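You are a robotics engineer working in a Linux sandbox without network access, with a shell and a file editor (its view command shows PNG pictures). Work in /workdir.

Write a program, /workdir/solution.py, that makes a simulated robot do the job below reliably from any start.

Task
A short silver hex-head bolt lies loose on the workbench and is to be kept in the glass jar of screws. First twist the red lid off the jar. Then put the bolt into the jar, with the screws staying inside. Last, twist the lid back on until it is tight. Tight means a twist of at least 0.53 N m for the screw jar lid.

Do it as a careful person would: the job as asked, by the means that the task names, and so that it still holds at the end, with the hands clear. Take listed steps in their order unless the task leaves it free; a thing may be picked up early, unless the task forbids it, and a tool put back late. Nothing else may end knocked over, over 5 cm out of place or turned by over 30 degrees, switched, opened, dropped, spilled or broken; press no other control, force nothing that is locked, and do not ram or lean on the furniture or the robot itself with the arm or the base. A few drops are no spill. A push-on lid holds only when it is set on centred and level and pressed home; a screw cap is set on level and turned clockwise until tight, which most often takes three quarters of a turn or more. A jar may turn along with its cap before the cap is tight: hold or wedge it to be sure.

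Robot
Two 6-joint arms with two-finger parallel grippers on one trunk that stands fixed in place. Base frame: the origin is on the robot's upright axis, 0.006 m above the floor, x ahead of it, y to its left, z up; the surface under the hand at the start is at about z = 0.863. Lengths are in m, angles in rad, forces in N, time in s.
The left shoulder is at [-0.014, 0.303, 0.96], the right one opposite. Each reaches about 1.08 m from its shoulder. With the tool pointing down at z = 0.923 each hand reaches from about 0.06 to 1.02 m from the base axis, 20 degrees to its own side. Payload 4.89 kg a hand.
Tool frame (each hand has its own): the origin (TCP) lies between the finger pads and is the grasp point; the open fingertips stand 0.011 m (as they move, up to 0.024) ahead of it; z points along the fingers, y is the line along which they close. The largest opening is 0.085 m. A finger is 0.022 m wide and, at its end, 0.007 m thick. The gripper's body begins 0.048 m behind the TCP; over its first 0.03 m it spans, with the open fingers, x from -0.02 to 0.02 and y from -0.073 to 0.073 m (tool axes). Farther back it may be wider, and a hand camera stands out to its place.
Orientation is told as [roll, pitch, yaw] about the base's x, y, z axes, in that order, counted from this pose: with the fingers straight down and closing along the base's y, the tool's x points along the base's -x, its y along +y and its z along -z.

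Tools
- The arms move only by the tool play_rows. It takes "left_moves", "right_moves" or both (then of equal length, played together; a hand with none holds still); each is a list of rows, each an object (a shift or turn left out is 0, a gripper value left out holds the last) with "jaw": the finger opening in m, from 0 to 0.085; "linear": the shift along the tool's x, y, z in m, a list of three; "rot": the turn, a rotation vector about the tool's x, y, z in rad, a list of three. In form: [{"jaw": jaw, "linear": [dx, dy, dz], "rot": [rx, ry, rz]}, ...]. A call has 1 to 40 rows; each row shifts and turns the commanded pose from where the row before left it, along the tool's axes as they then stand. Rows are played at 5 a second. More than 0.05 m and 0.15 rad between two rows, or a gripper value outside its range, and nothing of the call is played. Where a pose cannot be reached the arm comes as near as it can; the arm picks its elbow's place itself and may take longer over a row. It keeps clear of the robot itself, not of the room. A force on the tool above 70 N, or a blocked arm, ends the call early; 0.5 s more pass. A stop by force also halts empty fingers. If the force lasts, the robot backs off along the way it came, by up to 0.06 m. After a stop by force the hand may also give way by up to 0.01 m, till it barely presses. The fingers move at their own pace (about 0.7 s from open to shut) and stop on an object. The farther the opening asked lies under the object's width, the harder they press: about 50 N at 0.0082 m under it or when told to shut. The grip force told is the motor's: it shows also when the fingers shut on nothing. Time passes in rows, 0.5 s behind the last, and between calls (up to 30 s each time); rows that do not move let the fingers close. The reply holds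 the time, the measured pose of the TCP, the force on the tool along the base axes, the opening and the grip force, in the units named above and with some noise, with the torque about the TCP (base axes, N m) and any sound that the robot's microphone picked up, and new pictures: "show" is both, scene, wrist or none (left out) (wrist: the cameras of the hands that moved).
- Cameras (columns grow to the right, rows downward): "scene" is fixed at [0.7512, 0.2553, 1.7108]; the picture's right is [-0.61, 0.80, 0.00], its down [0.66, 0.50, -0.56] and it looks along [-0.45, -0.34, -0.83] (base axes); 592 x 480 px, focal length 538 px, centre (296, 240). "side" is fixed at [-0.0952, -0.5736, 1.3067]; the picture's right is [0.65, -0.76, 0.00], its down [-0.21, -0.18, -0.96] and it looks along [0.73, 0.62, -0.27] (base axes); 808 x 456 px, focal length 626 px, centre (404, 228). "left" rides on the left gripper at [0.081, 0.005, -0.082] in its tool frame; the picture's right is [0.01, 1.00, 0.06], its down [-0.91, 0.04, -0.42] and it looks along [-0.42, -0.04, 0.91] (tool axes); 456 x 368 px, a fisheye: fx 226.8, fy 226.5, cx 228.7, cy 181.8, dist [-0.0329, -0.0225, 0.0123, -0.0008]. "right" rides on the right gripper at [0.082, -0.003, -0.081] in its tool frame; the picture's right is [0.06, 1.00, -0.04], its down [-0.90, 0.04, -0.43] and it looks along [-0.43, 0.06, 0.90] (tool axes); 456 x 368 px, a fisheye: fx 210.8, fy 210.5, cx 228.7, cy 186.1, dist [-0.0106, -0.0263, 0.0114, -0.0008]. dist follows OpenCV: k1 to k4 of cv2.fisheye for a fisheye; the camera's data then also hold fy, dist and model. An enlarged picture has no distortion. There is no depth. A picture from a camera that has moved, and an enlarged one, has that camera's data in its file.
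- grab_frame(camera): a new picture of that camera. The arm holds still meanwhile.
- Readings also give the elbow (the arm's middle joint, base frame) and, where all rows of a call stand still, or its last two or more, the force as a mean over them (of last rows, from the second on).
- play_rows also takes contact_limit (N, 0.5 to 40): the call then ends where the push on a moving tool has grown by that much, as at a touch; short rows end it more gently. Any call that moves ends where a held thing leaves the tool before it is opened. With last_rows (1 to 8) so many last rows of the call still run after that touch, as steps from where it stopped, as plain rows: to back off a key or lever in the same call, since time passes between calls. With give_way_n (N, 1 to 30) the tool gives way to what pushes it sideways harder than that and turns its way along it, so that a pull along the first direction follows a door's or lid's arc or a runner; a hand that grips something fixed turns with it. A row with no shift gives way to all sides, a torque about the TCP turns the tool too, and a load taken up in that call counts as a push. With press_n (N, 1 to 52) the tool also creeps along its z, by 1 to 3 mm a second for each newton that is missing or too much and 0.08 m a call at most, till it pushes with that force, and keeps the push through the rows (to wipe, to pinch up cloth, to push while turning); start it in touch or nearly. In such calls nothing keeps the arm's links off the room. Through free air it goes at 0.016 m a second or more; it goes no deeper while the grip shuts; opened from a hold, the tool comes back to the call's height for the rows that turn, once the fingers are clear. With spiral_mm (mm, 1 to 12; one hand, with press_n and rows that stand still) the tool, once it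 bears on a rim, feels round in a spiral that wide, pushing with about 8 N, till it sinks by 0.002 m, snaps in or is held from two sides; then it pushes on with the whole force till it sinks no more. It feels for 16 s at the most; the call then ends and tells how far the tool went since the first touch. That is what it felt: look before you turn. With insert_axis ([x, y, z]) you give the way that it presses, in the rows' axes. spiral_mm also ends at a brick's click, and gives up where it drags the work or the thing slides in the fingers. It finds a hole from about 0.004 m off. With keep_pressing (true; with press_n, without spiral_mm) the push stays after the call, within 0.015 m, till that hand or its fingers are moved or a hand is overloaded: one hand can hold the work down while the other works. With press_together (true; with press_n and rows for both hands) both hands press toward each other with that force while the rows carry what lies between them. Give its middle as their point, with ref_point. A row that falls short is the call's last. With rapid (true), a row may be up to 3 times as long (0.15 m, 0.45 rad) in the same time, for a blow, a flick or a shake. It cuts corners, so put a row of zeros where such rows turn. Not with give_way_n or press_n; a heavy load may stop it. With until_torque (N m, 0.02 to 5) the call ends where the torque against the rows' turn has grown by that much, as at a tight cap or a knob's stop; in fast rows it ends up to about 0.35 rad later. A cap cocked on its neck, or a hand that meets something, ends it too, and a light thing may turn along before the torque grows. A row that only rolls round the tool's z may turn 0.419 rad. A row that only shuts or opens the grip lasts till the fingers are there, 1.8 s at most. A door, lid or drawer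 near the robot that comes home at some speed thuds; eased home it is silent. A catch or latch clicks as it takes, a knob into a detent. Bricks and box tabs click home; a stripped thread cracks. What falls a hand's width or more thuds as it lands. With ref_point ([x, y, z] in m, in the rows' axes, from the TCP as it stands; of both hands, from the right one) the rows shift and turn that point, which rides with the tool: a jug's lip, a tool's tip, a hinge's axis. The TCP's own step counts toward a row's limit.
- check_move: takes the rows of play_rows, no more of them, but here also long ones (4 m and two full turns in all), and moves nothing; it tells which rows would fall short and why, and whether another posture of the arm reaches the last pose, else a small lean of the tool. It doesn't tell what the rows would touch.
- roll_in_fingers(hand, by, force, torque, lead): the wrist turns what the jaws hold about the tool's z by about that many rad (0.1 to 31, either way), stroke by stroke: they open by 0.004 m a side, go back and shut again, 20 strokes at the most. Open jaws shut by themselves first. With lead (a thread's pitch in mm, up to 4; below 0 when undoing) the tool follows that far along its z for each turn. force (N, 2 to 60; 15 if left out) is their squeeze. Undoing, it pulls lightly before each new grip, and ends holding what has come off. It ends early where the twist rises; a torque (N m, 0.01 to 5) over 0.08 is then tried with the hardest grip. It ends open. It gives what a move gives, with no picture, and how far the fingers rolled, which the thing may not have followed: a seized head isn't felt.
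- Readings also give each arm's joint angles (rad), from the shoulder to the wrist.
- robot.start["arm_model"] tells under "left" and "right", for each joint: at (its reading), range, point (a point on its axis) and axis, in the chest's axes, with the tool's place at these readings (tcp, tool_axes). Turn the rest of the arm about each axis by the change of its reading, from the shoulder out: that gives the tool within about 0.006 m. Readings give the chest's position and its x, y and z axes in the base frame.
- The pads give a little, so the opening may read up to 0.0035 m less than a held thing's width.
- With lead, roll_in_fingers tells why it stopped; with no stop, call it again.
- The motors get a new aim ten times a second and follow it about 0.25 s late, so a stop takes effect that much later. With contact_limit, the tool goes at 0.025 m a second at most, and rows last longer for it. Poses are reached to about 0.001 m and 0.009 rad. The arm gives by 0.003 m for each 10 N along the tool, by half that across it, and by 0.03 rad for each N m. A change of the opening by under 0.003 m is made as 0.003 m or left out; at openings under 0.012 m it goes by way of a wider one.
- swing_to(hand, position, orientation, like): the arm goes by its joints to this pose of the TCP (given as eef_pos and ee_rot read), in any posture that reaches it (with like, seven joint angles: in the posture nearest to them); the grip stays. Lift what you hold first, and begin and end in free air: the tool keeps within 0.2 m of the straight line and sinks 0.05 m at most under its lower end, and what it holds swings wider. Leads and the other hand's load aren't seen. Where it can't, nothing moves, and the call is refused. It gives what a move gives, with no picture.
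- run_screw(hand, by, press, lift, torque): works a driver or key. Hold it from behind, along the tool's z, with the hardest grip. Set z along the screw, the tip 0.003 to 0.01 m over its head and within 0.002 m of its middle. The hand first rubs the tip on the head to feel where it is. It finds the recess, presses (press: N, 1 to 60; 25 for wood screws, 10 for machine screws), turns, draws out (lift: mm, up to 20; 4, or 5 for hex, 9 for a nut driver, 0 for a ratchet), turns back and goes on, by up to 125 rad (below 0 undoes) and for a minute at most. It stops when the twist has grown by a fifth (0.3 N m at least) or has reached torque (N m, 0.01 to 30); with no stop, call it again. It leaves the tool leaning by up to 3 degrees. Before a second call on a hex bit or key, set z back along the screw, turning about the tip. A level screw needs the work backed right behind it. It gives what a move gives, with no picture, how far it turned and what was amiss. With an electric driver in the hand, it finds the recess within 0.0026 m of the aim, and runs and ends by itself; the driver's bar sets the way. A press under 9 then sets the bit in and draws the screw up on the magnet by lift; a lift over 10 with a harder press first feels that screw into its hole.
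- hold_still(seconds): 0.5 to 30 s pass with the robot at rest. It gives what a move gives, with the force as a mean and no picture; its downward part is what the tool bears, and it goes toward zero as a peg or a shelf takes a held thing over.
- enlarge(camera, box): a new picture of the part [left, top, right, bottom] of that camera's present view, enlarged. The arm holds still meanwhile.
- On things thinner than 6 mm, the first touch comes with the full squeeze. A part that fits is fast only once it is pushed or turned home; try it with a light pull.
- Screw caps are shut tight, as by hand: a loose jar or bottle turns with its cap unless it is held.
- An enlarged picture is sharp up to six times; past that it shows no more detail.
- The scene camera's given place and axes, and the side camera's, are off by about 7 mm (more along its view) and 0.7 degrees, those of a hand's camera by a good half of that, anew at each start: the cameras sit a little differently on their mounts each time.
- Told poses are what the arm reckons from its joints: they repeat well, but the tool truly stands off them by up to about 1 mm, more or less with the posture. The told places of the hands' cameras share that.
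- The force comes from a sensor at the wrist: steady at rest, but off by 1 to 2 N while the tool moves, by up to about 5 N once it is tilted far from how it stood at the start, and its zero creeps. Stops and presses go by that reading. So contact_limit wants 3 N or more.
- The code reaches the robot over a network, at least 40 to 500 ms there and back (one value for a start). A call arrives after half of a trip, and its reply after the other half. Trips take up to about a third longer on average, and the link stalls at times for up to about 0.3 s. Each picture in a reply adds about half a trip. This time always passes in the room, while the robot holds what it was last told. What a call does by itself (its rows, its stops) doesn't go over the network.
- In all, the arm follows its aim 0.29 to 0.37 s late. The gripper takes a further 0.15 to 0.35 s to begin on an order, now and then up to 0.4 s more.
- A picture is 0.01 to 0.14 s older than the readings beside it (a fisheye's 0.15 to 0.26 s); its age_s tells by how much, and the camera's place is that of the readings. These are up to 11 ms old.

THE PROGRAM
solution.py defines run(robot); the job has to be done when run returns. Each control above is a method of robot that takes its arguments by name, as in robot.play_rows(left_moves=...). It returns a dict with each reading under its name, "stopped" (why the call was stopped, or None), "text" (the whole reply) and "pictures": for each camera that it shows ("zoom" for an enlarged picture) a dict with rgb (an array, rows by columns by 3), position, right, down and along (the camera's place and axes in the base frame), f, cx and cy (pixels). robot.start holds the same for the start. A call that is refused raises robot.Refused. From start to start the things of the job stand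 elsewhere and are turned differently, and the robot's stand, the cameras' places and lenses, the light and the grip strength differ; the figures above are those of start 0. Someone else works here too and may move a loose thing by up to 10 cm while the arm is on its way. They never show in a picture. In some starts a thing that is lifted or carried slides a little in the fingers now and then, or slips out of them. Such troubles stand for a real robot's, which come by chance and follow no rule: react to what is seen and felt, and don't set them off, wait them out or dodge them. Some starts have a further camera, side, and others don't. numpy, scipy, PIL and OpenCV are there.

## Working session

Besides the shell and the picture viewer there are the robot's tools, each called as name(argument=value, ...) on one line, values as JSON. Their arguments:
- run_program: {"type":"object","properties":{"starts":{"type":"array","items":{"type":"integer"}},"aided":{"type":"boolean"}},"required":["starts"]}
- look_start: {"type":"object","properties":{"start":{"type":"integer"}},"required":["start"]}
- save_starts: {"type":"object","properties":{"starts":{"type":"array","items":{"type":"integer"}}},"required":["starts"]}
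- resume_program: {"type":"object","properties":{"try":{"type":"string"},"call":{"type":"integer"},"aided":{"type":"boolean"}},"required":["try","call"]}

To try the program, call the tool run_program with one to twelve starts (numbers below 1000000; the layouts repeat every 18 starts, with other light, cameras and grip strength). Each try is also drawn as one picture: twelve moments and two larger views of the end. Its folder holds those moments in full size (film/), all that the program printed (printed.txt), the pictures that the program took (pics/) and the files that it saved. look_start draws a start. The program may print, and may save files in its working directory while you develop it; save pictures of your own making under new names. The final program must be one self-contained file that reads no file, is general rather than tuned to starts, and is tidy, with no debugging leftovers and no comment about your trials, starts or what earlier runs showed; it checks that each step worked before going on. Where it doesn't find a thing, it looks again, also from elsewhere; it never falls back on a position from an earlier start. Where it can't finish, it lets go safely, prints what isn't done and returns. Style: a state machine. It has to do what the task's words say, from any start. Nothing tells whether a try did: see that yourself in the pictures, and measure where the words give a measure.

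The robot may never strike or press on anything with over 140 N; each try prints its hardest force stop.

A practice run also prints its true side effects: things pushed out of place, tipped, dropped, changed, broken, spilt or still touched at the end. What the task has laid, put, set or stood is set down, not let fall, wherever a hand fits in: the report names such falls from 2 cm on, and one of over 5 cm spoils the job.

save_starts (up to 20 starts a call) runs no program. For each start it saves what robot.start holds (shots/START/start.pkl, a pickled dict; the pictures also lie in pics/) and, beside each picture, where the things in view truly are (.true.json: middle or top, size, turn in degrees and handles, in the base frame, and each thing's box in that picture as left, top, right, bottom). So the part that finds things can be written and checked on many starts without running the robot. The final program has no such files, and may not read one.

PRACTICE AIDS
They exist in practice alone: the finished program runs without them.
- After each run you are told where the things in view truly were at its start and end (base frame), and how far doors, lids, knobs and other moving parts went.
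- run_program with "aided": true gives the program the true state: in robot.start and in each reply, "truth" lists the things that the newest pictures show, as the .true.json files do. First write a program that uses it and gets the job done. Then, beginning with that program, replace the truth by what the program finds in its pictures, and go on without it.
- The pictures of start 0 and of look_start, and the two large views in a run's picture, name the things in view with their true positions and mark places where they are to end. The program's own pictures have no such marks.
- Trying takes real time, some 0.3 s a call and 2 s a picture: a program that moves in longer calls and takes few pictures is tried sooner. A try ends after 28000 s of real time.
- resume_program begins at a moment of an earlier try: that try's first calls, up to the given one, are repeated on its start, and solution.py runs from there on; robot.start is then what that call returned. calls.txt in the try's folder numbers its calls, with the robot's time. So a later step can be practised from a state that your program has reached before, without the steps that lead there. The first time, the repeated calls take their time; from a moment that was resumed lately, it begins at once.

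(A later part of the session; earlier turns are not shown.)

```bash
cd /workdir/dev && sed -n 1,420p p4_job.py
```

```text
# ---------------------------------------------------------------- the workplace

class Workplace:
    """What is known of the bench and the things on it, and how the hands look and get about there."""

    YAWS = np.arange(36) * math.pi / 18

    def __init__(self, robot):
        self.robot = robot
        readings = dict(robot.start)
        self.hands = [Hand(robot, readings, side) for side in ("left", "right")]
        self.worker, self.holder = self.hands
        self.bench = BENCH_Z
        self.map = None
        self.jar = None       # the middle of its foot
        self.lid = None       # the middle of its top, while it lies on the bench
        self.bolt = None      # while it is on the bench
        self.no_bolt_at = []  # places where a close look didn't show it
        self.bearing = None   # along which the holder points at the jar

    # -- keeping clear

    def over_jar(self, height, shift=0.0):
        return at_height(self.jar, self.bench + height) + shift

    def obstacles(self, hand):
        """Balls for the other arm and the jar."""
        other = self.holder if hand is self.worker else self.worker
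        balls = list(other.balls(other.joints, other.width))
        if self.jar is not None:
            balls += [[*self.over_jar(z), JAR_RADIUS + 0.002] for z in (0.015, 0.04, 0.06)]
            balls += [[*self.over_jar(0.09, 0.02 * heading(a)), 0.015] for a in self.YAWS[::4]]
        return np.array(balls)

    def under_holder(self, balls):
        over = self.holder.balls(self.holder.joints, self.holder.width)
        over = over[over[:, 2] < self.bench + 0.2]
        return len(over) > 0 and gap_between(balls * [1, 1, 0, 1], over * [1, 1, 0, 1]) < 0.004

    def crowding(self, balls):
        """How far the balls reach into other things on the bench, or toward the wall and the room's sides."""
        worst = np.max(abs(balls[:, 1]) + balls[:, 3]) - 0.60
        if self.map is not None:
            low = balls[balls[:, 2] - balls[:, 3] < self.bench + 0.08]
            worst = max(worst, np.max(self.map.depth(balls) + balls[:, 3]) - 0.40, *(low[:, 3] - self.map.room(low)))
        return max(worst, 0.0)

    def best_pose(self, hand, poses, jaw, cost, least_gap=0.012):
        """Of the poses that the hand can come down to past the jar and the other arm, the roomiest and cheapest."""
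        others, rated = self.obstacles(hand), []
        for p, R in poses:
            q = hand.solve(p, R)
            if q is not None:
                balls = hand.balls(q, jaw)
                gap = min(gap_between(balls + [0, 0, up, 0], others) for up in np.linspace(0, 0.13, 11))
                if gap >= least_gap:
                    rated.append((cost(q, balls) + 100 * self.crowding(balls) - 60 * min(gap, 0.04), p, R))
        best = min(rated, key=lambda r: r[0], default=[math.inf])
        return best[1:] if best[0] < math.inf else None

    @staticmethod
    def least_turn(hand):
        return lambda q, balls: 0.3 * abs(q[6] - hand.joints[6])

    def route(self, hand, p, R, z):
        """Poses up to the height z, across and down to p; the tool turns the way that its joints allow."""
        a, b = at_height(hand.p, max(z, hand.p[2])), at_height(p, max(z, p[2]))
        qa, qb = hand.kinematics.inverse(a, hand.R, hand.flip), hand.kinematics.inverse(b, R, hand.flip)
        if qa is None or qb is None:
            return None
        shares = np.linspace(0, 1, 17)
        axes = [hand.kinematics.forward(qa + (qb - qa) * s)[2] for s in shares]
        rate = 16 * max(np.linalg.norm(turn_between(u, v)) for u, v in zip(axes, axes[1:]))
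        step = 0.025 if hand.load else 0.04
        count = max(1, math.ceil(rate / 0.14), math.ceil(np.linalg.norm(b - a) / step))
        across = [(a + (b - a) * s, hand.kinematics.forward(qa + (qb - qa) * s)[2]) for s in np.arange(1, count) / count]
        up = [(x, hand.R) for x in np.linspace(hand.p, a, math.ceil((a[2] - hand.p[2]) / step) + 1)[1:]]
        down = [(x, R) for x in np.linspace(b, p, math.ceil((b[2] - p[2]) / step) + 1)]
        return up + across + down

    def travel(self, hand, p, R, jaw=None):
        """Bring a hand to a pose by the lowest route that is clear."""
        if jaw is not None and jaw < hand.width - 0.012:
            hand.set_jaw(jaw)
        others, opening, rated = self.obstacles(hand), jaw or hand.width, []
        for height in (0.05, 0.09, 0.14, 0.18, 0.23, 0.28, 0.34):
            poses = self.route(hand, p, R, self.bench + height)
            postures = [hand.kinematics.inverse(*pose, hand.flip) for pose in poses or []]
            if poses and all(q is not None for q in postures):
                balls = np.array([hand.balls(q, opening) for q in postures])
                lowest = np.min(balls[..., 2] - balls[..., 3], axis=1)
                balls = balls.reshape(-1, 4)
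                gap = gap_between(balls, others)
                if gap > 0 and lowest.min() >= min(self.bench, lowest[0], lowest[-1]):
                    rated.append((height + 20 * self.crowding(balls) - 20 * min(gap, 0.02), poses))
        if not rated:
            raise Stuck(f"the {hand.side} hand has no clear way")
        if not hand.follow(min(rated, key=lambda r: r[0])[1], jaw=jaw, settle=2):
            raise Stuck(f"the {hand.side} arm was stopped on its way")
        hand.true_up()

    def rest_pose(self, hand):
        places = [np.array([0.36, hand.outward * y, self.bench + 0.33]) for y in (0.30, 0.35, 0.40, 0.45)]
        return next((p for p in places if self.jar is None or apart(p, self.jar) > 0.33), places[-1]), tool_axes(0.0)

    # -- looking

    def pictures(self, hands):
        return [View("scene", self.robot.grab_frame(camera="scene")["pictures"]["scene"])] + [hand.picture() for hand in hands]

    def enlarged(self, view, place, half=0.06):
        pixels = view.project([place + half * heading(a) for a in self.YAWS])
        box = np.clip([pixels.min(0), pixels.max(0)], 0, view.size).round().astype(int)
        data = self.robot.enlarge(camera=view.name, box=box.ravel().tolist())["pictures"]["zoom"]
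        return View(view.name, data, view.correction)

    def search(self, hands, find):
        """Apply find to new pictures, from where the hands are and then from elsewhere over the bench."""
        found = find(self.pictures(hands))
        for x, y in ((0.52, 0.28), (0.60, 0.05), (0.50, -0.12), (0.66, 0.34), (0.38, 0.32)):
            for hand in hands:
                if found is None:
                    place = np.array([x, hand.outward * y, self.bench + 0.28])
                    pose = self.best_pose(hand, [(place, tool_axes(a)) for a in self.YAWS], 0.085, lambda q, _: abs(q[6]), 0.04)
                    if pose:
                        self.travel(hand, *pose, jaw=0.085)
                        found = find(self.pictures(hands))
        return found

    def spot_bolt(self, views):
        """Check the likely places in enlarged pictures; gives the first clear match for the bolt, else the best fair one."""
        if self.map is None:
            places = bolt_candidates(views, self.bench, lambda places: True)
        else:
            places = bolt_candidates(views, self.bench, lambda places: abs(self.map.depth(places) - 0.19) < 0.18)
            places += [self.over_jar(SHANK / 2, 0.062 * heading(a)) for a in self.YAWS[::6]]
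        fair = [(0.68, None)]
        for place in places:
            seeing = [view for view in views if view.shows(view.project(place), 8)]
            seeing.sort(key=lambda view: -view.focal[0] * (view.position - place)[2] ** 3 / np.sum((view.position - place) ** 2) ** 2)
            for view in seeing[:2]:
                likeness, bolt = match_bolt(self.enlarged(view, place), place)
                likeness -= 0.08 * any(apart(bolt, empty) < 0.02 for empty in self.no_bolt_at)
                if likeness > 0.78 and not stands(bolt):
                    return bolt
                fair.append((likeness, bolt))
        return max(fair, key=lambda match: match[0])[1]

    def look_poses(self, hand, place):
        """Poses that have the hand's camera straight above a place."""
        return [(at_height(place - R @ hand.camera, place[2] + LOOK_HEIGHT), R) for R in map(tool_axes, self.YAWS)]

    def measure(self, hand, fit, place, cost=None):
        """Look straight down on a thing. Gives what fit makes of it, or None, and the picture."""
        for _ in range(3):
            poses = self.look_poses(hand, place[:3])
            choices = (self.best_pose(hand, [(p + UP * extra, R) for p, R in poses], hand.width, cost or self.least_turn(hand))
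                       for extra in (0.0, 0.06, 0.12))
            pose = next(filter(None, choices), None)
            if pose is None:
                raise Stuck(f"the {hand.side} hand can't get its camera over the place")
            self.travel(hand, *pose)
            view = self.enlarged(hand.picture(), place[:3])
            found = fit(view, place[:3])
            note('measured', fit.__name__, found)  # DEV
            if found is None or apart(found, place) < 0.015:
                return found, view
            place = found
        return None, view

    def calibrate(self, hand, top):
        """Measure the lid with the hand turned three ways; the differences tell how its camera truly sits."""
        hand.camera_error, rows, seen = np.zeros(3), [], []
        for roll in np.array([1.8, 0.0, -1.8]) * np.sign(hand.joints[6] or 1.0):
            top, _ = self.measure(hand, fit_circle, top, lambda q, _: 3 * abs(q[6] - roll))
            if top is None:
                return None
            rows.append(np.c_[np.eye(2), -hand.R[:2, :2]])
            seen.append(top[:2])
        rows, seen = np.vstack(rows), np.concatenate(seen)
        fit = np.linalg.solve(rows.T @ rows + np.diag([0, 0, 0.01, 0.01]), rows.T @ seen)
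        note('calibrated', fit, rows @ fit - seen)  # DEV
        if np.max(abs(rows @ fit - seen)) > 0.002 or np.linalg.norm(fit[2:]) > 0.016:
            return None
        hand.camera_error, hand.calibrated = np.array([*fit[2:], 0.0]), True
        return at_height(fit, top[2])

    # -- choosing grips and places

    def hold_pose(self, bearing, back=0.0, up=0.0):
        """The holder's pose with its fingers round the jar, pointing along bearing, camera on top."""
        p = self.over_jar(HOLD_HEIGHT + up) - (0.002 + back) * heading(bearing)
        return p, tool_axes(bearing + math.pi, math.pi / 2 - HOLD_DIP)

    def hold_bearings(self):
        """Bearings on which the holder can come at the jar, the best first."""
        hand, rated = self.holder, []
        loose = lid_balls(self.lid) if self.bolt is None else bolt_balls(self.bolt)
        usual = -0.4 * hand.outward if self.bearing is None else self.bearing
        for bearing in -hand.outward * np.arange(-0.7, 1.3, 0.05):
            way = [hand.solve(*self.hold_pose(bearing, *offset), -1) for offset in ((0, 0), (HOLD_STANDOFF, 0), (HOLD_STANDOFF, 0.19))]
            if any(q is None for q in way):
                continue
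            balls = np.vstack([hand.balls(q, 0.085) for q in way[:2]])
            cost = abs(bearing - usual) + 40 * self.crowding(balls) - 60 * min(gap_between(balls, loose), 0.055)
            cost += max(6 * max(q[3] - 2.55, 0) + 4 * max(0.7 - abs(math.sin(q[5])), 0) for q in way)
            rated.append((cost, bearing))
        return [bearing for _, bearing in sorted(rated)]

    def worker_reaches_jar(self, shift=0.0):
        poses = self.look_poses(self.worker, self.over_jar(LID_TOP, shift))[::3]
        return np.mean([self.worker.solve(*pose) is not None for pose in poses]) > 0.65

    def slide_is_free(self, shift):
        """Whether the holder can slide the jar by shift without meeting anything."""
        hand, gaps = self.holder, []
        for share in np.linspace(0, 1, 7):
            q = hand.solve(hand.p + shift * share, hand.R)
            if q is None:
                return False
            balls = np.vstack([hand.balls(q, hand.width), [*self.over_jar(0.01, shift * share), JAR_RADIUS]])
            gaps.append([min(gap_between(balls, bolt_balls(self.bolt)), 0.03), -self.crowding(balls + [0, 0, 0, 0.01])])
        return np.all(np.array(gaps) >= np.array(gaps[0]) - 1e-4)

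    def slide_into_reach(self):
        """The shortest free slide along the bench's front strip after which the worker reaches the jar."""
        deepest = max(self.map.depth(self.jar), 0.12)
        for distance in np.arange(0.03, 0.36, 0.02):
            for shift in (distance * heading(a) for a in self.YAWS):
                if 0.07 <= self.map.depth(self.jar + shift) <= deepest and self.worker_reaches_jar(shift) and self.slide_is_free(shift):
                    return shift
        raise Stuck("the jar can't be brought into the reach of both hands")

    def lid_pose(self, top, lean=0.0, least_gap=0.004):
        """The worker's pose for taking or leaving the lid on the bench, with a free view of it if that can be."""
        hand, others = self.worker, self.obstacles(self.worker)

        def cost(q, _):
            _, p, R = hand.kinematics.forward(q)
            sight = np.array([[*(p + R @ hand.camera * 0.6), 0.015]])
            return -0.3 * hand.room_to_twist(1, q) - 100 * min(gap_between(sight, others), 0.02)

        poses = [(top + UP * (LID_GRIP + FINGER_HALF_WIDTH * lean), tool_axes(a, lean)) for a in self.YAWS]
        return None if self.under_holder(lid_balls(top)) else self.best_pose(hand, poses, LID_OPEN, cost, least_gap)

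    def low_pose(self, place, yaw, lean, width=SHANK):
        """The pose in which the fingers, closed to that width, just reach the bench on both sides of a place."""
        R = tool_axes(yaw, lean)
        p = place - R @ [-FINGER_HALF_WIDTH * lean / BOLT_LEAN, 0, fingertip(width)]
        return at_height(p, self.bench + FINGER_HALF_WIDTH * math.sin(lean) + fingertip(width) * math.cos(lean)), R

    def bolt_grip(self, bolt):
        """The worker's pose for lifting the bolt as it is, and the width gripped; None if there is no room.

        Close to the jar the hand leans away from it, or takes the bolt by its two ends.
        """
        middle = bolt[:3]
        if stands(bolt):
            tips = at_height(middle, self.bench + BOLT_LENGTH - BOLT_GRIP)
            ways = [(SHANK, [(tips + UP * FINGERTIP, tool_axes(a)) for a in self.YAWS])]
        else:
            holds = ((SHANK, middle + 0.004 * heading(bolt[3]), bolt[3]), (BOLT_LENGTH, middle, bolt[3] + math.pi / 2))
            ways = [(width, [self.low_pose(place, yaw + a, lean, width) for a in (0, math.pi)])
                    for width, place, yaw in holds for lean in (0.0, 0.3, 0.6, 0.8)]

        def cost(q, balls):
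            return abs(q[6] - self.worker.joints[6]) / 3 if self.off_lid(balls, bolt) else math.inf

        for width, poses in ways:
            pose = self.best_pose(self.worker, poses, width + PLAY, cost, 0.003)
            if pose and not self.under_holder(bolt_balls(bolt)):
                return pose, width
        return None

    def slanted_grip(self, bolt, least_gap=0.01):
        """Like bolt_grip, but taking the lying bolt's tip at a slant, so that it will hang head down from the upright hand."""
        if stands(bolt):
            return None

        def cost(q, balls):
            low = balls[balls[:, 2] - balls[:, 3] < self.bench + 0.08]
            in_front = np.max(self.map.depth(low)) < max(0.18, self.map.depth(bolt) + 0.02)
            return 0.0 if in_front and self.off_lid(balls, bolt) and self.crowding(balls) == 0 else math.inf

        poses = [self.low_pose(bolt[:3] + 0.012 * heading(bolt[3]), bolt[3], BOLT_LEAN)]
        pose = self.best_pose(self.worker, poses, SHANK + PLAY, cost, least_gap)
        return pose and (pose, SHANK)

    def off_lid(self, balls, bolt):
        """Whether the balls keep off the parked lid, unless the bolt itself has landed on that."""
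        return apart(bolt, self.lid) < LID_RADIUS or gap_between(balls, np.array([[*(self.lid - UP * 0.04), 0.05]])) > 0

    def free_places(self, near, avoid):
        """Bare places on the bench's front strip in reach, away from the jar, the holder and one more thing; the best first."""
        places = self.map.places[::4, ::4].reshape(-1, 2)
        depth = self.map.depth(places)
        cost = apart(places, near) + 2 * abs(depth - 0.11) + 8 * np.maximum(0.08 - self.map.room(places), 0)
        fit = (depth > 0.075) & (depth < 0.19) & (self.map.room(places) > 0.045)
        fit &= apart(places, self.worker.kinematics.point[0]) < 0.78
        for thing in [self.jar, self.jar - 0.1 * heading(self.bearing)] + ([] if avoid is None else [avoid]):
            fit &= apart(places, thing) > 0.11
        return [at_height(p, self.bench) for p in places[fit][np.argsort(cost[fit])]]

    def parking_pose(self):
        for place in self.free_places(self.jar, self.bolt):
            pose = self.lid_pose(place + UP * LID_HEIGHT, least_gap=0.025)
            if pose:
                return pose
        raise Stuck("there is no free place to set things down")

    def laying_pose(self, grip, width):
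        """Where to bring the grip so that the bolt lies well for the slanted one, and how it then lies."""
        for place in self.free_places(self.bolt, self.lid)[:240:4]:
            for angle in sorted(wrap(self.YAWS[::2]), key=abs):
                spin = turn(UP * angle)
                pose = (place + spin @ (grip[0] - at_height(self.bolt, self.bench)), spin @ grip[1])
                bolt = np.array([*place[:2], self.bolt[2], self.bolt[3] + angle])
                if self.best_pose(self.worker, [pose], width + PLAY, lambda q, _: 0.0):
                    if all(self.slanted_grip(bolt + [0, 0, 0, error], 0.025) for error in (0, -0.15, 0.15)):
                        return pose, bolt
        raise Stuck("there is no free place to take the bolt afresh")

    def twisting_axes(self, sense):
        """Tool axes over the jar that leave the wrist nearly a full turn in that sense."""
        hand, p = self.worker, self.over_jar(LID_TOP + LID_GRIP)
        reached = [R for R in map(tool_axes, self.YAWS) if hand.solve(p, R) is not None]
        if not reached:
            raise Stuck("the jar's lid is out of reach")
        return min(reached, key=lambda R: abs(hand.room_to_twist(-sense, hand.solve(p, R)) - 0.3))


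# ---------------------------------------------------------------- the state machine

class Job(Workplace):
    """Each state does one step, checks it and returns the next state."""

    MOST_VISITS, MOST_SLIPS = 10, 20

    def __init__(self, robot):
        super().__init__(robot)
        self.holder_at_jar = False
        self.slid = np.zeros(3)   # how far the jar has been slid from its place
        self.screws_alone = None  # how the open jar looks without the bolt
        self.bolt_let_go = False
        self.lid_as_taken = None  # how the lid sat in the fingers before it was lifted
        self.turned = 0.0         # how far the lid has been screwed on
        self.opened = self.bolt_inside = self.tight = False

    def run(self):
        state, visits, slips = self.survey, Counter(), 0
        try:
            while state:
                visits[state.__name__] += 1
                note('STATE', state.__name__)  # DEV
                if slips > self.MOST_SLIPS and state != self.recover:
                    raise Stuck("things keep slipping from the fingers")
                if visits[state.__name__] > self.MOST_VISITS:
                    raise Stuck(f"the step '{state.__name__.replace('_', ' ')}' keeps failing")
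                try:
                    state = state()
                except Slipped:
                    state, visits, slips = self.recover, Counter(), slips + 1
            print("Done: the bolt is in the jar and the lid is tight.")
        except Exception as trouble:
            note('!TROUBLE', traceback.format_exc()[-700:])  # DEV
            self.give_up(trouble)

    def survey(self):
        """Find the jar and the bolt, map the bench and share out the work."""
        views = []

        def find(pictures):
            views.extend(pictures)
            top = find_lid(pictures, self.bench + LID_TOP)
            self.jar = self.jar if top is None else at_height(top, self.bench)
            self.bolt = self.spot_bolt(pictures) if self.bolt is None else self.bolt
            return None if self.jar is None or self.bolt is None else True

        self.jar = self.bolt = self.map = self.bearing = None
        if not self.search(self.hands, find):
            raise Stuck(f"the {'jar' if self.jar is None else 'bolt'} wasn't found")
        self.map = BenchMap(views, self.bench, self.jar, self.bolt)
        self.worker, self.holder = sorted(self.hands, key=lambda hand: (
            apart(self.bolt, hand.kinematics.point[0]) > 0.82, hand.outward * (self.jar[1] - self.bolt[1])))
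        note('survey', self.jar, self.bolt, self.worker.side, self.map.edge, self.map.inward)  # DEV
        self.rest_worker()
        return self.measure_jar

    def measure_jar(self):
        """Take the jar's place with the holder's camera and its height with the holder's fingertips."""
        hand = self.holder
        top = self.calibrate(hand, self.over_jar(LID_TOP))
        if top is None:
            return self.start_over
        self.jar = at_height(top, self.bench)
        self.travel(hand, top + UP * (FINGERTIP + 0.035), hand.R, jaw=0.016)
        touched = hand.touch_down(top[2] + FINGERTIP - 0.03)
        bench = hand.read("eef_pos")[2] - FINGERTIP - LID_TOP
        hand.rise(0.1, jaw=0.085)
        if not touched or abs(bench - BENCH_Z) > 0.028:
            return self.start_over
        self.bench = bench
        self.bolt[2] = bench + SHANK / 2
        note('bench', bench)  # DEV
        return self.hold_jar

    def start_over(self):
        """The jar isn't where it was: clear the view and look afresh."""
        self.rest_holder()
        return self.look_into_jar if self.opened else self.survey

    def rest_holder(self):
        p, R = np.array([0.45, self.holder.outward * 0.3, self.bench + 0.33]), tool_axes(0.0)
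        if self.holder.flip != 1:
            self.rest_worker()
            self.withdraw_holder()
            self.holder.swing(p, R, 1)
        self.travel(self.holder, *(self.rest_pose(self.holder) if self.opened else (p, R)), jaw=0.085)

    def make_room(self, thing):
```

```bash
cd /workdir/dev && sed -n 420,790p p4_job.py
```

```text
    def make_room(self, thing):
        """Take the holder away for a while, so that the worker can get at something beside or under it."""
        if not self.holder_at_jar:
            raise Stuck(f"the {thing} lies where the fingers can't get at it")
        self.rest_holder()

    def hold_jar(self):
        """Grip the jar from the side; while it is shut, its lid shows on the way whether it is still there."""
        hand, top = self.holder, self.over_jar(LID_TOP)
        self.rest_worker()
        for bearing in self.hold_bearings()[:24:3]:
            try:
                hand.swing(*self.hold_pose(bearing, HOLD_STANDOFF, 0.19), -1)
                break
            except self.robot.Refused:
                continue
        else:
            raise Stuck("the jar can't be gripped from the side")
        note('bearing', bearing, hand.joints)  # DEV
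        if not self.opened:
            seen = find_lid(self.pictures([hand]), top[2])
            if seen is not None and apart(seen, top) > 0.025:
                return self.start_over
        self.bearing, self.holder_at_jar = bearing, True
        hand.move(self.hold_pose(bearing, HOLD_STANDOFF, 0.1)[0])
        if not hand.feel(self.hold_pose(bearing, HOLD_STANDOFF)[0], 8.0):
            return self.start_over
        if not self.opened:
            seen = lid_from_the_side(hand.picture(), top)
            note('side', seen, None if seen is None else hand.R.T @ (seen - top))  # DEV
            if seen is None or np.any(abs(hand.R.T @ (seen - top))[1:] > [0.006, 0.016]):
                return self.start_over
        if not hand.feel(self.hold_pose(bearing)[0], 8.0):
            return self.start_over
        hand.set_jaw(JAR_SHUT)
        if not hand.holds(2 * JAR_RADIUS, 0.006):
            return self.start_over
        if self.opened:
            return self.look_into_jar
        if not self.worker_reaches_jar():
            self.slide_jar(self.slide_into_reach())
        return self.unscrew

    def slide_jar(self, shift):
        hand, before = self.holder, self.holder.p
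        note('slide', shift)  # DEV
        arrived = any(hand.move(before + shift, step=0.005, contact_limit=15.0) for _ in range(2))
        moved = (hand.p - before) * [1, 1, 0]
        self.jar, self.slid = self.jar + moved, self.slid + moved
        if not arrived or not hand.holds(2 * JAR_RADIUS, 0.006):
            raise Stuck("the jar couldn't be slid along the bench")

    def unscrew(self):
        """Give the lid most of a turn anticlockwise and try with a light pull whether it is off."""
        hand, top = self.worker, self.over_jar(LID_TOP)
        top = self.measure(hand, fit_circle, top)[0] if hand.calibrated else self.calibrate(hand, top)
        if top is None:
            return self.unscrew
        self.jar = at_height(top, self.bench)
        self.travel(hand, top + UP * 0.04, self.twisting_axes(-1), jaw=LID_OPEN)
        if self.grip_lid(top):
            lies_loose = self.opened and hand.feel(hand.p + UP * 0.012, 6.0)
            if not lies_loose:
                hand.twist(-0.3, 0.03)
                hand.twist(0.15 - hand.room_to_twist(-1), 0.14)
            if hand.feel(hand.p + UP * 0.025, 6.0) and hand.holds(2 * LID_RADIUS, 0.005):
                hand.carry("lid", lid_balls(hand.p - UP * LID_GRIP))
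                self.opened = True
                return self.park_lid
            self.leave_lid()
        return self.unscrew

    def grip_lid(self, top):
        """Feel down round the lid and close on it. If that fails the hand goes up again, empty."""
        hand = self.worker
        if hand.feel(top + UP * LID_GRIP):
            hand.set_jaw(LID_SHUT)
            if hand.holds(2 * LID_RADIUS, 0.005):
                return True
        self.leave_lid()
        return False

    def leave_lid(self):
        self.worker.set_jaw(LID_OPEN)
        self.worker.rise(0.04)

    def lift(self, thing, balls):
        """Lift what the worker has gripped off the bench, and a little away from the jar."""
        hand = self.worker
        hand.carry(thing, balls)
        hand.move(hand.p + UP * 0.025 + 0.004 * unit((hand.p - self.jar) * [1, 1, 0]), step=0.01)

    def set_down(self, pose, opening):
        """Lower what the worker carries until it bears on the bench, and let go of it."""
        hand, (p, R) = self.worker, pose
        self.travel(hand, p + UP * 0.025, R)
        if not hand.touch_down(self.bench + FINGERTIP - 0.01):
            raise Stuck("the bench wasn't felt under the hand")
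        hand.set_jaw(opening)
        hand.rise(0.04)

    def park_lid(self):
        pose = self.parking_pose()
        self.set_down(pose, LID_OPEN)
        self.lid = at_height(pose[0], self.bench + LID_HEIGHT)
        return self.look_into_jar

    def look_into_jar(self):
        """Measure the open mouth, and see whether the bolt has joined the screws."""
        ring, view = self.measure(self.worker, fit_circle, self.over_jar(RING_TOP), lambda q, _: abs(self.worker.room_to_twist(1, q) - 4.5))
        if ring is None:
            return self.look_into_jar
        self.jar = at_height(ring, self.bench)
        contents = jar_contents(view, ring)
        if not self.bolt_let_go:
            self.screws_alone = contents
        elif bolt_was_added(self.screws_alone, contents):
            self.bolt_inside, self.bolt = True, None
        self.bolt_let_go = False
        if self.bolt is not None:
            return self.locate_bolt
        return self.take_lid if self.holder_at_jar else self.hold_jar

    def locate_bolt(self):
        """Measure how the bolt lies and choose the way to take it."""
        hand = self.worker
        wanted = hand.kinematics.inverse(at_height(self.bolt, self.bench + 0.1), tool_axes(np.nan_to_num(self.bolt[3])))
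        bolt, _ = self.measure(hand, fit_bolt, self.bolt, None if wanted is None else lambda q, _: 0.3 * abs(q[6] - wanted[6]))
        if bolt is None:
            self.no_bolt_at.append(self.bolt)
            self.bolt = self.search([hand], self.spot_bolt)
            return self.look_into_jar if self.bolt is None else self.locate_bolt
        self.bolt = bolt
        if self.slanted_grip(bolt):
            return self.take_bolt
        if self.bolt_grip(bolt):
            return self.take_bolt if stands(bolt) else self.relay_bolt
        self.make_room("bolt")
        return self.look_into_jar

    def pinch_bolt(self, pose, width):
        """Feel down on both sides of the bolt, close on it and lift. False if that missed."""
        hand, (p, R) = self.worker, pose
        self.travel(hand, p + UP * 0.05, R, jaw=width + PLAY)
        if hand.feel(p + UP * 0.015):
            hand.touch_down(p[2] - (0.001 if stands(self.bolt) else 0.01))
        note('pinch', hand.p - p, width, R[2, 2])  # DEV
        hand.rise(0.0007 + fingertip(width) - fingertip(width + PLAY))
        hand.set_jaw(max(width - 0.01, 0.0))
        if hand.holds(width + 0.003, 0.006):
            self.lift("bolt", bolt_balls(self.bolt))
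            return True
        hand.set_jaw(max(width, hand.width) + PLAY)
        hand.rise(0.03)
        return False

    def relay_bolt(self):
        """Lay the bolt where there is room for the slanted grip."""
        grip, width = self.bolt_grip(self.bolt)
        pose, laid = self.laying_pose(grip, width)
        if self.pinch_bolt(grip, width):
            self.set_down(pose, width + PLAY)
            self.bolt = laid
        return self.locate_bolt

    def take_bolt(self):
        grip = self.slanted_grip(self.bolt) or self.bolt_grip(self.bolt)
        return self.insert_bolt if self.pinch_bolt(*grip) else self.locate_bolt

    def insert_bolt(self):
        """Reach into the mouth with the bolt hanging head down, and let go of it at the screws."""
        hand = self.worker
        hand.rise(0.03)
        sideways = [tool_axes(self.bearing + a) for a in np.linspace(1.3, 2 * math.pi - 1.3, 15)]
        pose = self.best_pose(hand, [(self.over_jar(0.18), R) for R in sideways], SHANK, self.least_turn(hand), 0.0)
        if pose is None:
            raise Stuck("the jar's mouth is out of reach")
        above, R = pose
        self.travel(hand, above, R)
        self.enlarged(hand.picture(), hand.p - UP * 0.035, 0.045)  # DEV
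        for aside in (0.006, 0.012, 0.0):
            hand.move(self.over_jar(0.17, -aside * R[:, 0]))
            if hand.feel(self.over_jar(0.127, -aside * R[:, 0]), 3.0) and hand.feel(self.over_jar(0.113, -0.002 * R[:, 0]), 3.0):
                hand.touch_down(self.bench + 0.088)
                note('release', hand.p[2] - self.bench)  # DEV
                hand.set_jaw(hand.width + 0.005)
                self.bolt_let_go = True
                hand.feel(hand.p + UP * 0.045, 10.0)
                hand.move(at_height(hand.p, above[2]))
                return self.look_into_jar
            hand.move(at_height(hand.p, above[2]))
        p, R = self.parking_pose()
        self.set_down((p + UP * 0.04, R), SHANK + PLAY)
        self.bolt[:2] = p[:2]
        return self.look_into_jar

    def take_lid(self):
        hand = self.worker
        top, _ = self.measure(hand, fit_circle, self.lid)
        if top is None:
            return self.seek_lid
        self.lid = top
        lean = 0.0 if self.holder_at_jar or self.lid_pose(top) else 0.2
        pose = self.lid_pose(top, lean)
        if pose is None:
            self.make_room("lid")
            return self.take_lid
        self.travel(hand, pose[0] + UP * 0.04, pose[1], jaw=LID_OPEN)
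        if not self.grip_lid(pose[0] - UP * LID_GRIP):
            return self.take_lid
        self.lid, self.lid_as_taken = None, self.lid_in_hand()
        self.lift("lid", lid_balls(top))
        return self.seat_lid if self.holder_at_jar else self.park_lid

    def seek_lid(self):
        """The lid isn't where it was: it may have fallen back on the jar, or lie anywhere on the bench."""
        hand = self.worker
        top, view = self.measure(hand, fit_circle, self.over_jar(LID_TOP + 0.007))
        if top is not None and find_lid([view], top[2]) is not None:
            return self.unscrew
        self.lid = self.search([hand], lambda views: find_lid(views, self.bench + LID_HEIGHT))
        if self.lid is None:
            raise Stuck("the lid wasn't found again")
        return self.look_into_jar

    def lid_in_hand(self):
        hand = self.worker
        return lid_in_fingers(self.enlarged(hand.picture(), hand.p + hand.R[:, 2] * 0.015, 0.05), *hand.measured())

    def seat_lid(self):
        """Set the lid level on the neck, however it has slid in the fingers; it has to sink to the thread's start."""
        hand, shut, level = self.worker, self.over_jar(LID_TOP), self.twisting_axes(1)
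        self.travel(hand, shut + UP * 0.05, level)
        now = self.lid_in_hand()
        slid = np.zeros(4) if now is None or self.lid_as_taken is None else now - self.lid_as_taken
        note('slid', slid)  # DEV
        if np.any(abs(slid) > [0.012, 0.004, 0.015, 0.3]):
            return self.park_lid
        top, R = np.array([slid[0], 0.0, slid[2] + LID_GRIP]), level @ turn([0, -slid[3] * (abs(slid[3]) > 0.03), 0])

        def height():
            return (hand.p + hand.R @ top - shut)[2]

        hand.move(shut + UP * 0.025 - R @ top, R, step=0.01, settle=1)
        hand.touch_down(hand.p[2] - 0.03)
        note('seat', height())  # DEV
        if height() > 0.006:
            hand.touch_down(hand.p[2] - 0.015)
            note('seat', height())  # DEV
        if height() > 0.006:
            hand.feel_round()
            note('seat', height())  # DEV
        if not -0.003 < height() < 0.007:
            hand.move(at_height(hand.p, shut[2] + 0.05), step=0.01)
            return self.park_lid
        hand.set_jaw(LID_OPEN)
        hand.move(shut + UP * (0.0025 + LID_GRIP), level, settle=2)
        hand.true_up()
        self.turned = 0.0
        return self.tighten

    def tighten(self):
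        """Run the lid down its thread, then add twist in small steps until it is well past tight or the grip gives."""
        hand = self.worker
        idle, room, twists, home = hand.read("ft_torque")[2], hand.room_to_twist(1), [0.0], False
        hand.set_jaw(LID_SHUT)
        if not hand.holds(2 * LID_RADIUS, 0.005):
            self.leave_lid()
            return self.seek_lid
        hand.rise(-0.001)
        while not home and hand.room_to_twist(1) > 0.15:
            if twists[-1] < 0.1:
                hand.twist(hand.room_to_twist(1) - 0.1, 0.03, until_torque=0.2)
            hand.twist(0.015, 0.015, settle=2)
            twists.append(hand.read("ft_torque")[2] - idle)
            gives = len(twists) > 22 and max(twists[-22:]) < max(twists[:-22]) + 0.02
            home = twists[-1] >= TIGHTEN_TO or (gives and max(twists) > TIGHT)
        self.turned += room - hand.room_to_twist(1)
        note('twist', max(twists), len(twists), self.turned, np.round(twists, 2))  # DEV
        if home or self.turned > 10:
            self.leave_lid()
            # A lid that jams early is cocked; one that never tightens has missed the thread.
            self.tight = home and self.turned > 2.5
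            return self.finish if self.tight else self.unscrew
        hand.set_jaw(LID_OPEN)
        hand.move(at_height(hand.p, self.bench + LID_TOP + LID_GRIP), hand.R @ turn([0, 0, -3.0]))
        return self.tighten

    def recover(self):
        """Something fell from the worker's fingers: let it come to rest, then find out where."""
        hand = self.worker
        fallen, hand.load = hand.load, None
        hand.rise(0.06, settle=5)
        hand.set_jaw(SHANK + PLAY)
        if fallen == "lid":
            return self.seek_lid
        self.bolt, self.bolt_let_go = np.array([*hand.p[:2], *self.bolt[2:]]), True
        return self.look_into_jar

    def let_go_of_jar(self):
        """Open the holder and back off by stages. False if the shut jar came along, and was gripped again and put back."""
        hand, start, top = self.holder, self.holder.p, self.over_jar(LID_TOP)
        hand.set_jaw(0.085)
        first = lid_from_the_side(hand.picture(), top) if self.tight or not self.opened else None
        for p in np.linspace(start, at_height(self.hold_pose(self.bearing, HOLD_STANDOFF)[0], start[2]), 4)[1:]:
            hand.move(p, step=0.012, settle=2)
            seen = None if first is None else lid_from_the_side(hand.picture(), top)
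            note('letgo', None if seen is None else (seen - first) @ hand.R)  # DEV
            if seen is not None and apart(seen, first) > 0.008 + 0.1 * apart(p, start):
                hand.feel(start + seen - first, 8.0)
                hand.set_jaw(JAR_SHUT)
                hand.feel(start, 15.0)
                return False
        return True

    def withdraw_holder(self):
        hand = self.holder
        if self.holder_at_jar:
            if not any(self.let_go_of_jar() for _ in range(self.MOST_VISITS)):
                hand.set_jaw(0.085)
                raise Stuck("the jar keeps coming along with the open hand")
            hand.move(at_height(hand.p, self.bench + HOLD_HEIGHT + 0.19))
            self.holder_at_jar = False

    def put_jar_back(self):
        if self.holder_at_jar and self.slid.any():
            self.slide_jar(-self.slid)

    def rest_worker(self):
        self.travel(self.worker, *self.rest_pose(self.worker))

    def finish(self):
        if not self.bolt_inside:
            raise Stuck("the bolt was seen neither in the jar nor on the bench")
        self.rest_worker()
        self.put_jar_back()
        self.withdraw_holder()
        top = find_lid(self.pictures([self.holder]), self.bench + LID_TOP)
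        note('lastlook', None if top is None else apart(top, self.jar))  # DEV
        if top is None or apart(top, self.jar) > 0.05:
            raise Stuck("the shut jar isn't seen standing in its place")

    def give_up(self, trouble):
        """Put down whatever is carried, take the hands away and say what is left undone."""
        def unload():
            if self.worker.load:
                p, R = self.parking_pose()
                self.set_down((p + UP * 0.04, R), LID_OPEN)

        for step in (unload, self.rest_worker, self.put_jar_back, self.withdraw_holder):
            try:
                step()
            except Exception as more:
                self.worker.load = None
                print(f"While letting go: {more}")
        steps = (("twisting the lid off", self.opened), ("putting the bolt in", self.bolt_inside), ("tightening the lid", self.tight))
        print(f"Stopped because {trouble}. Not done: {', '.join(name for name, done in steps if not done) or 'tidying up'}.")


def run(robot):
    Job(robot).run()
```

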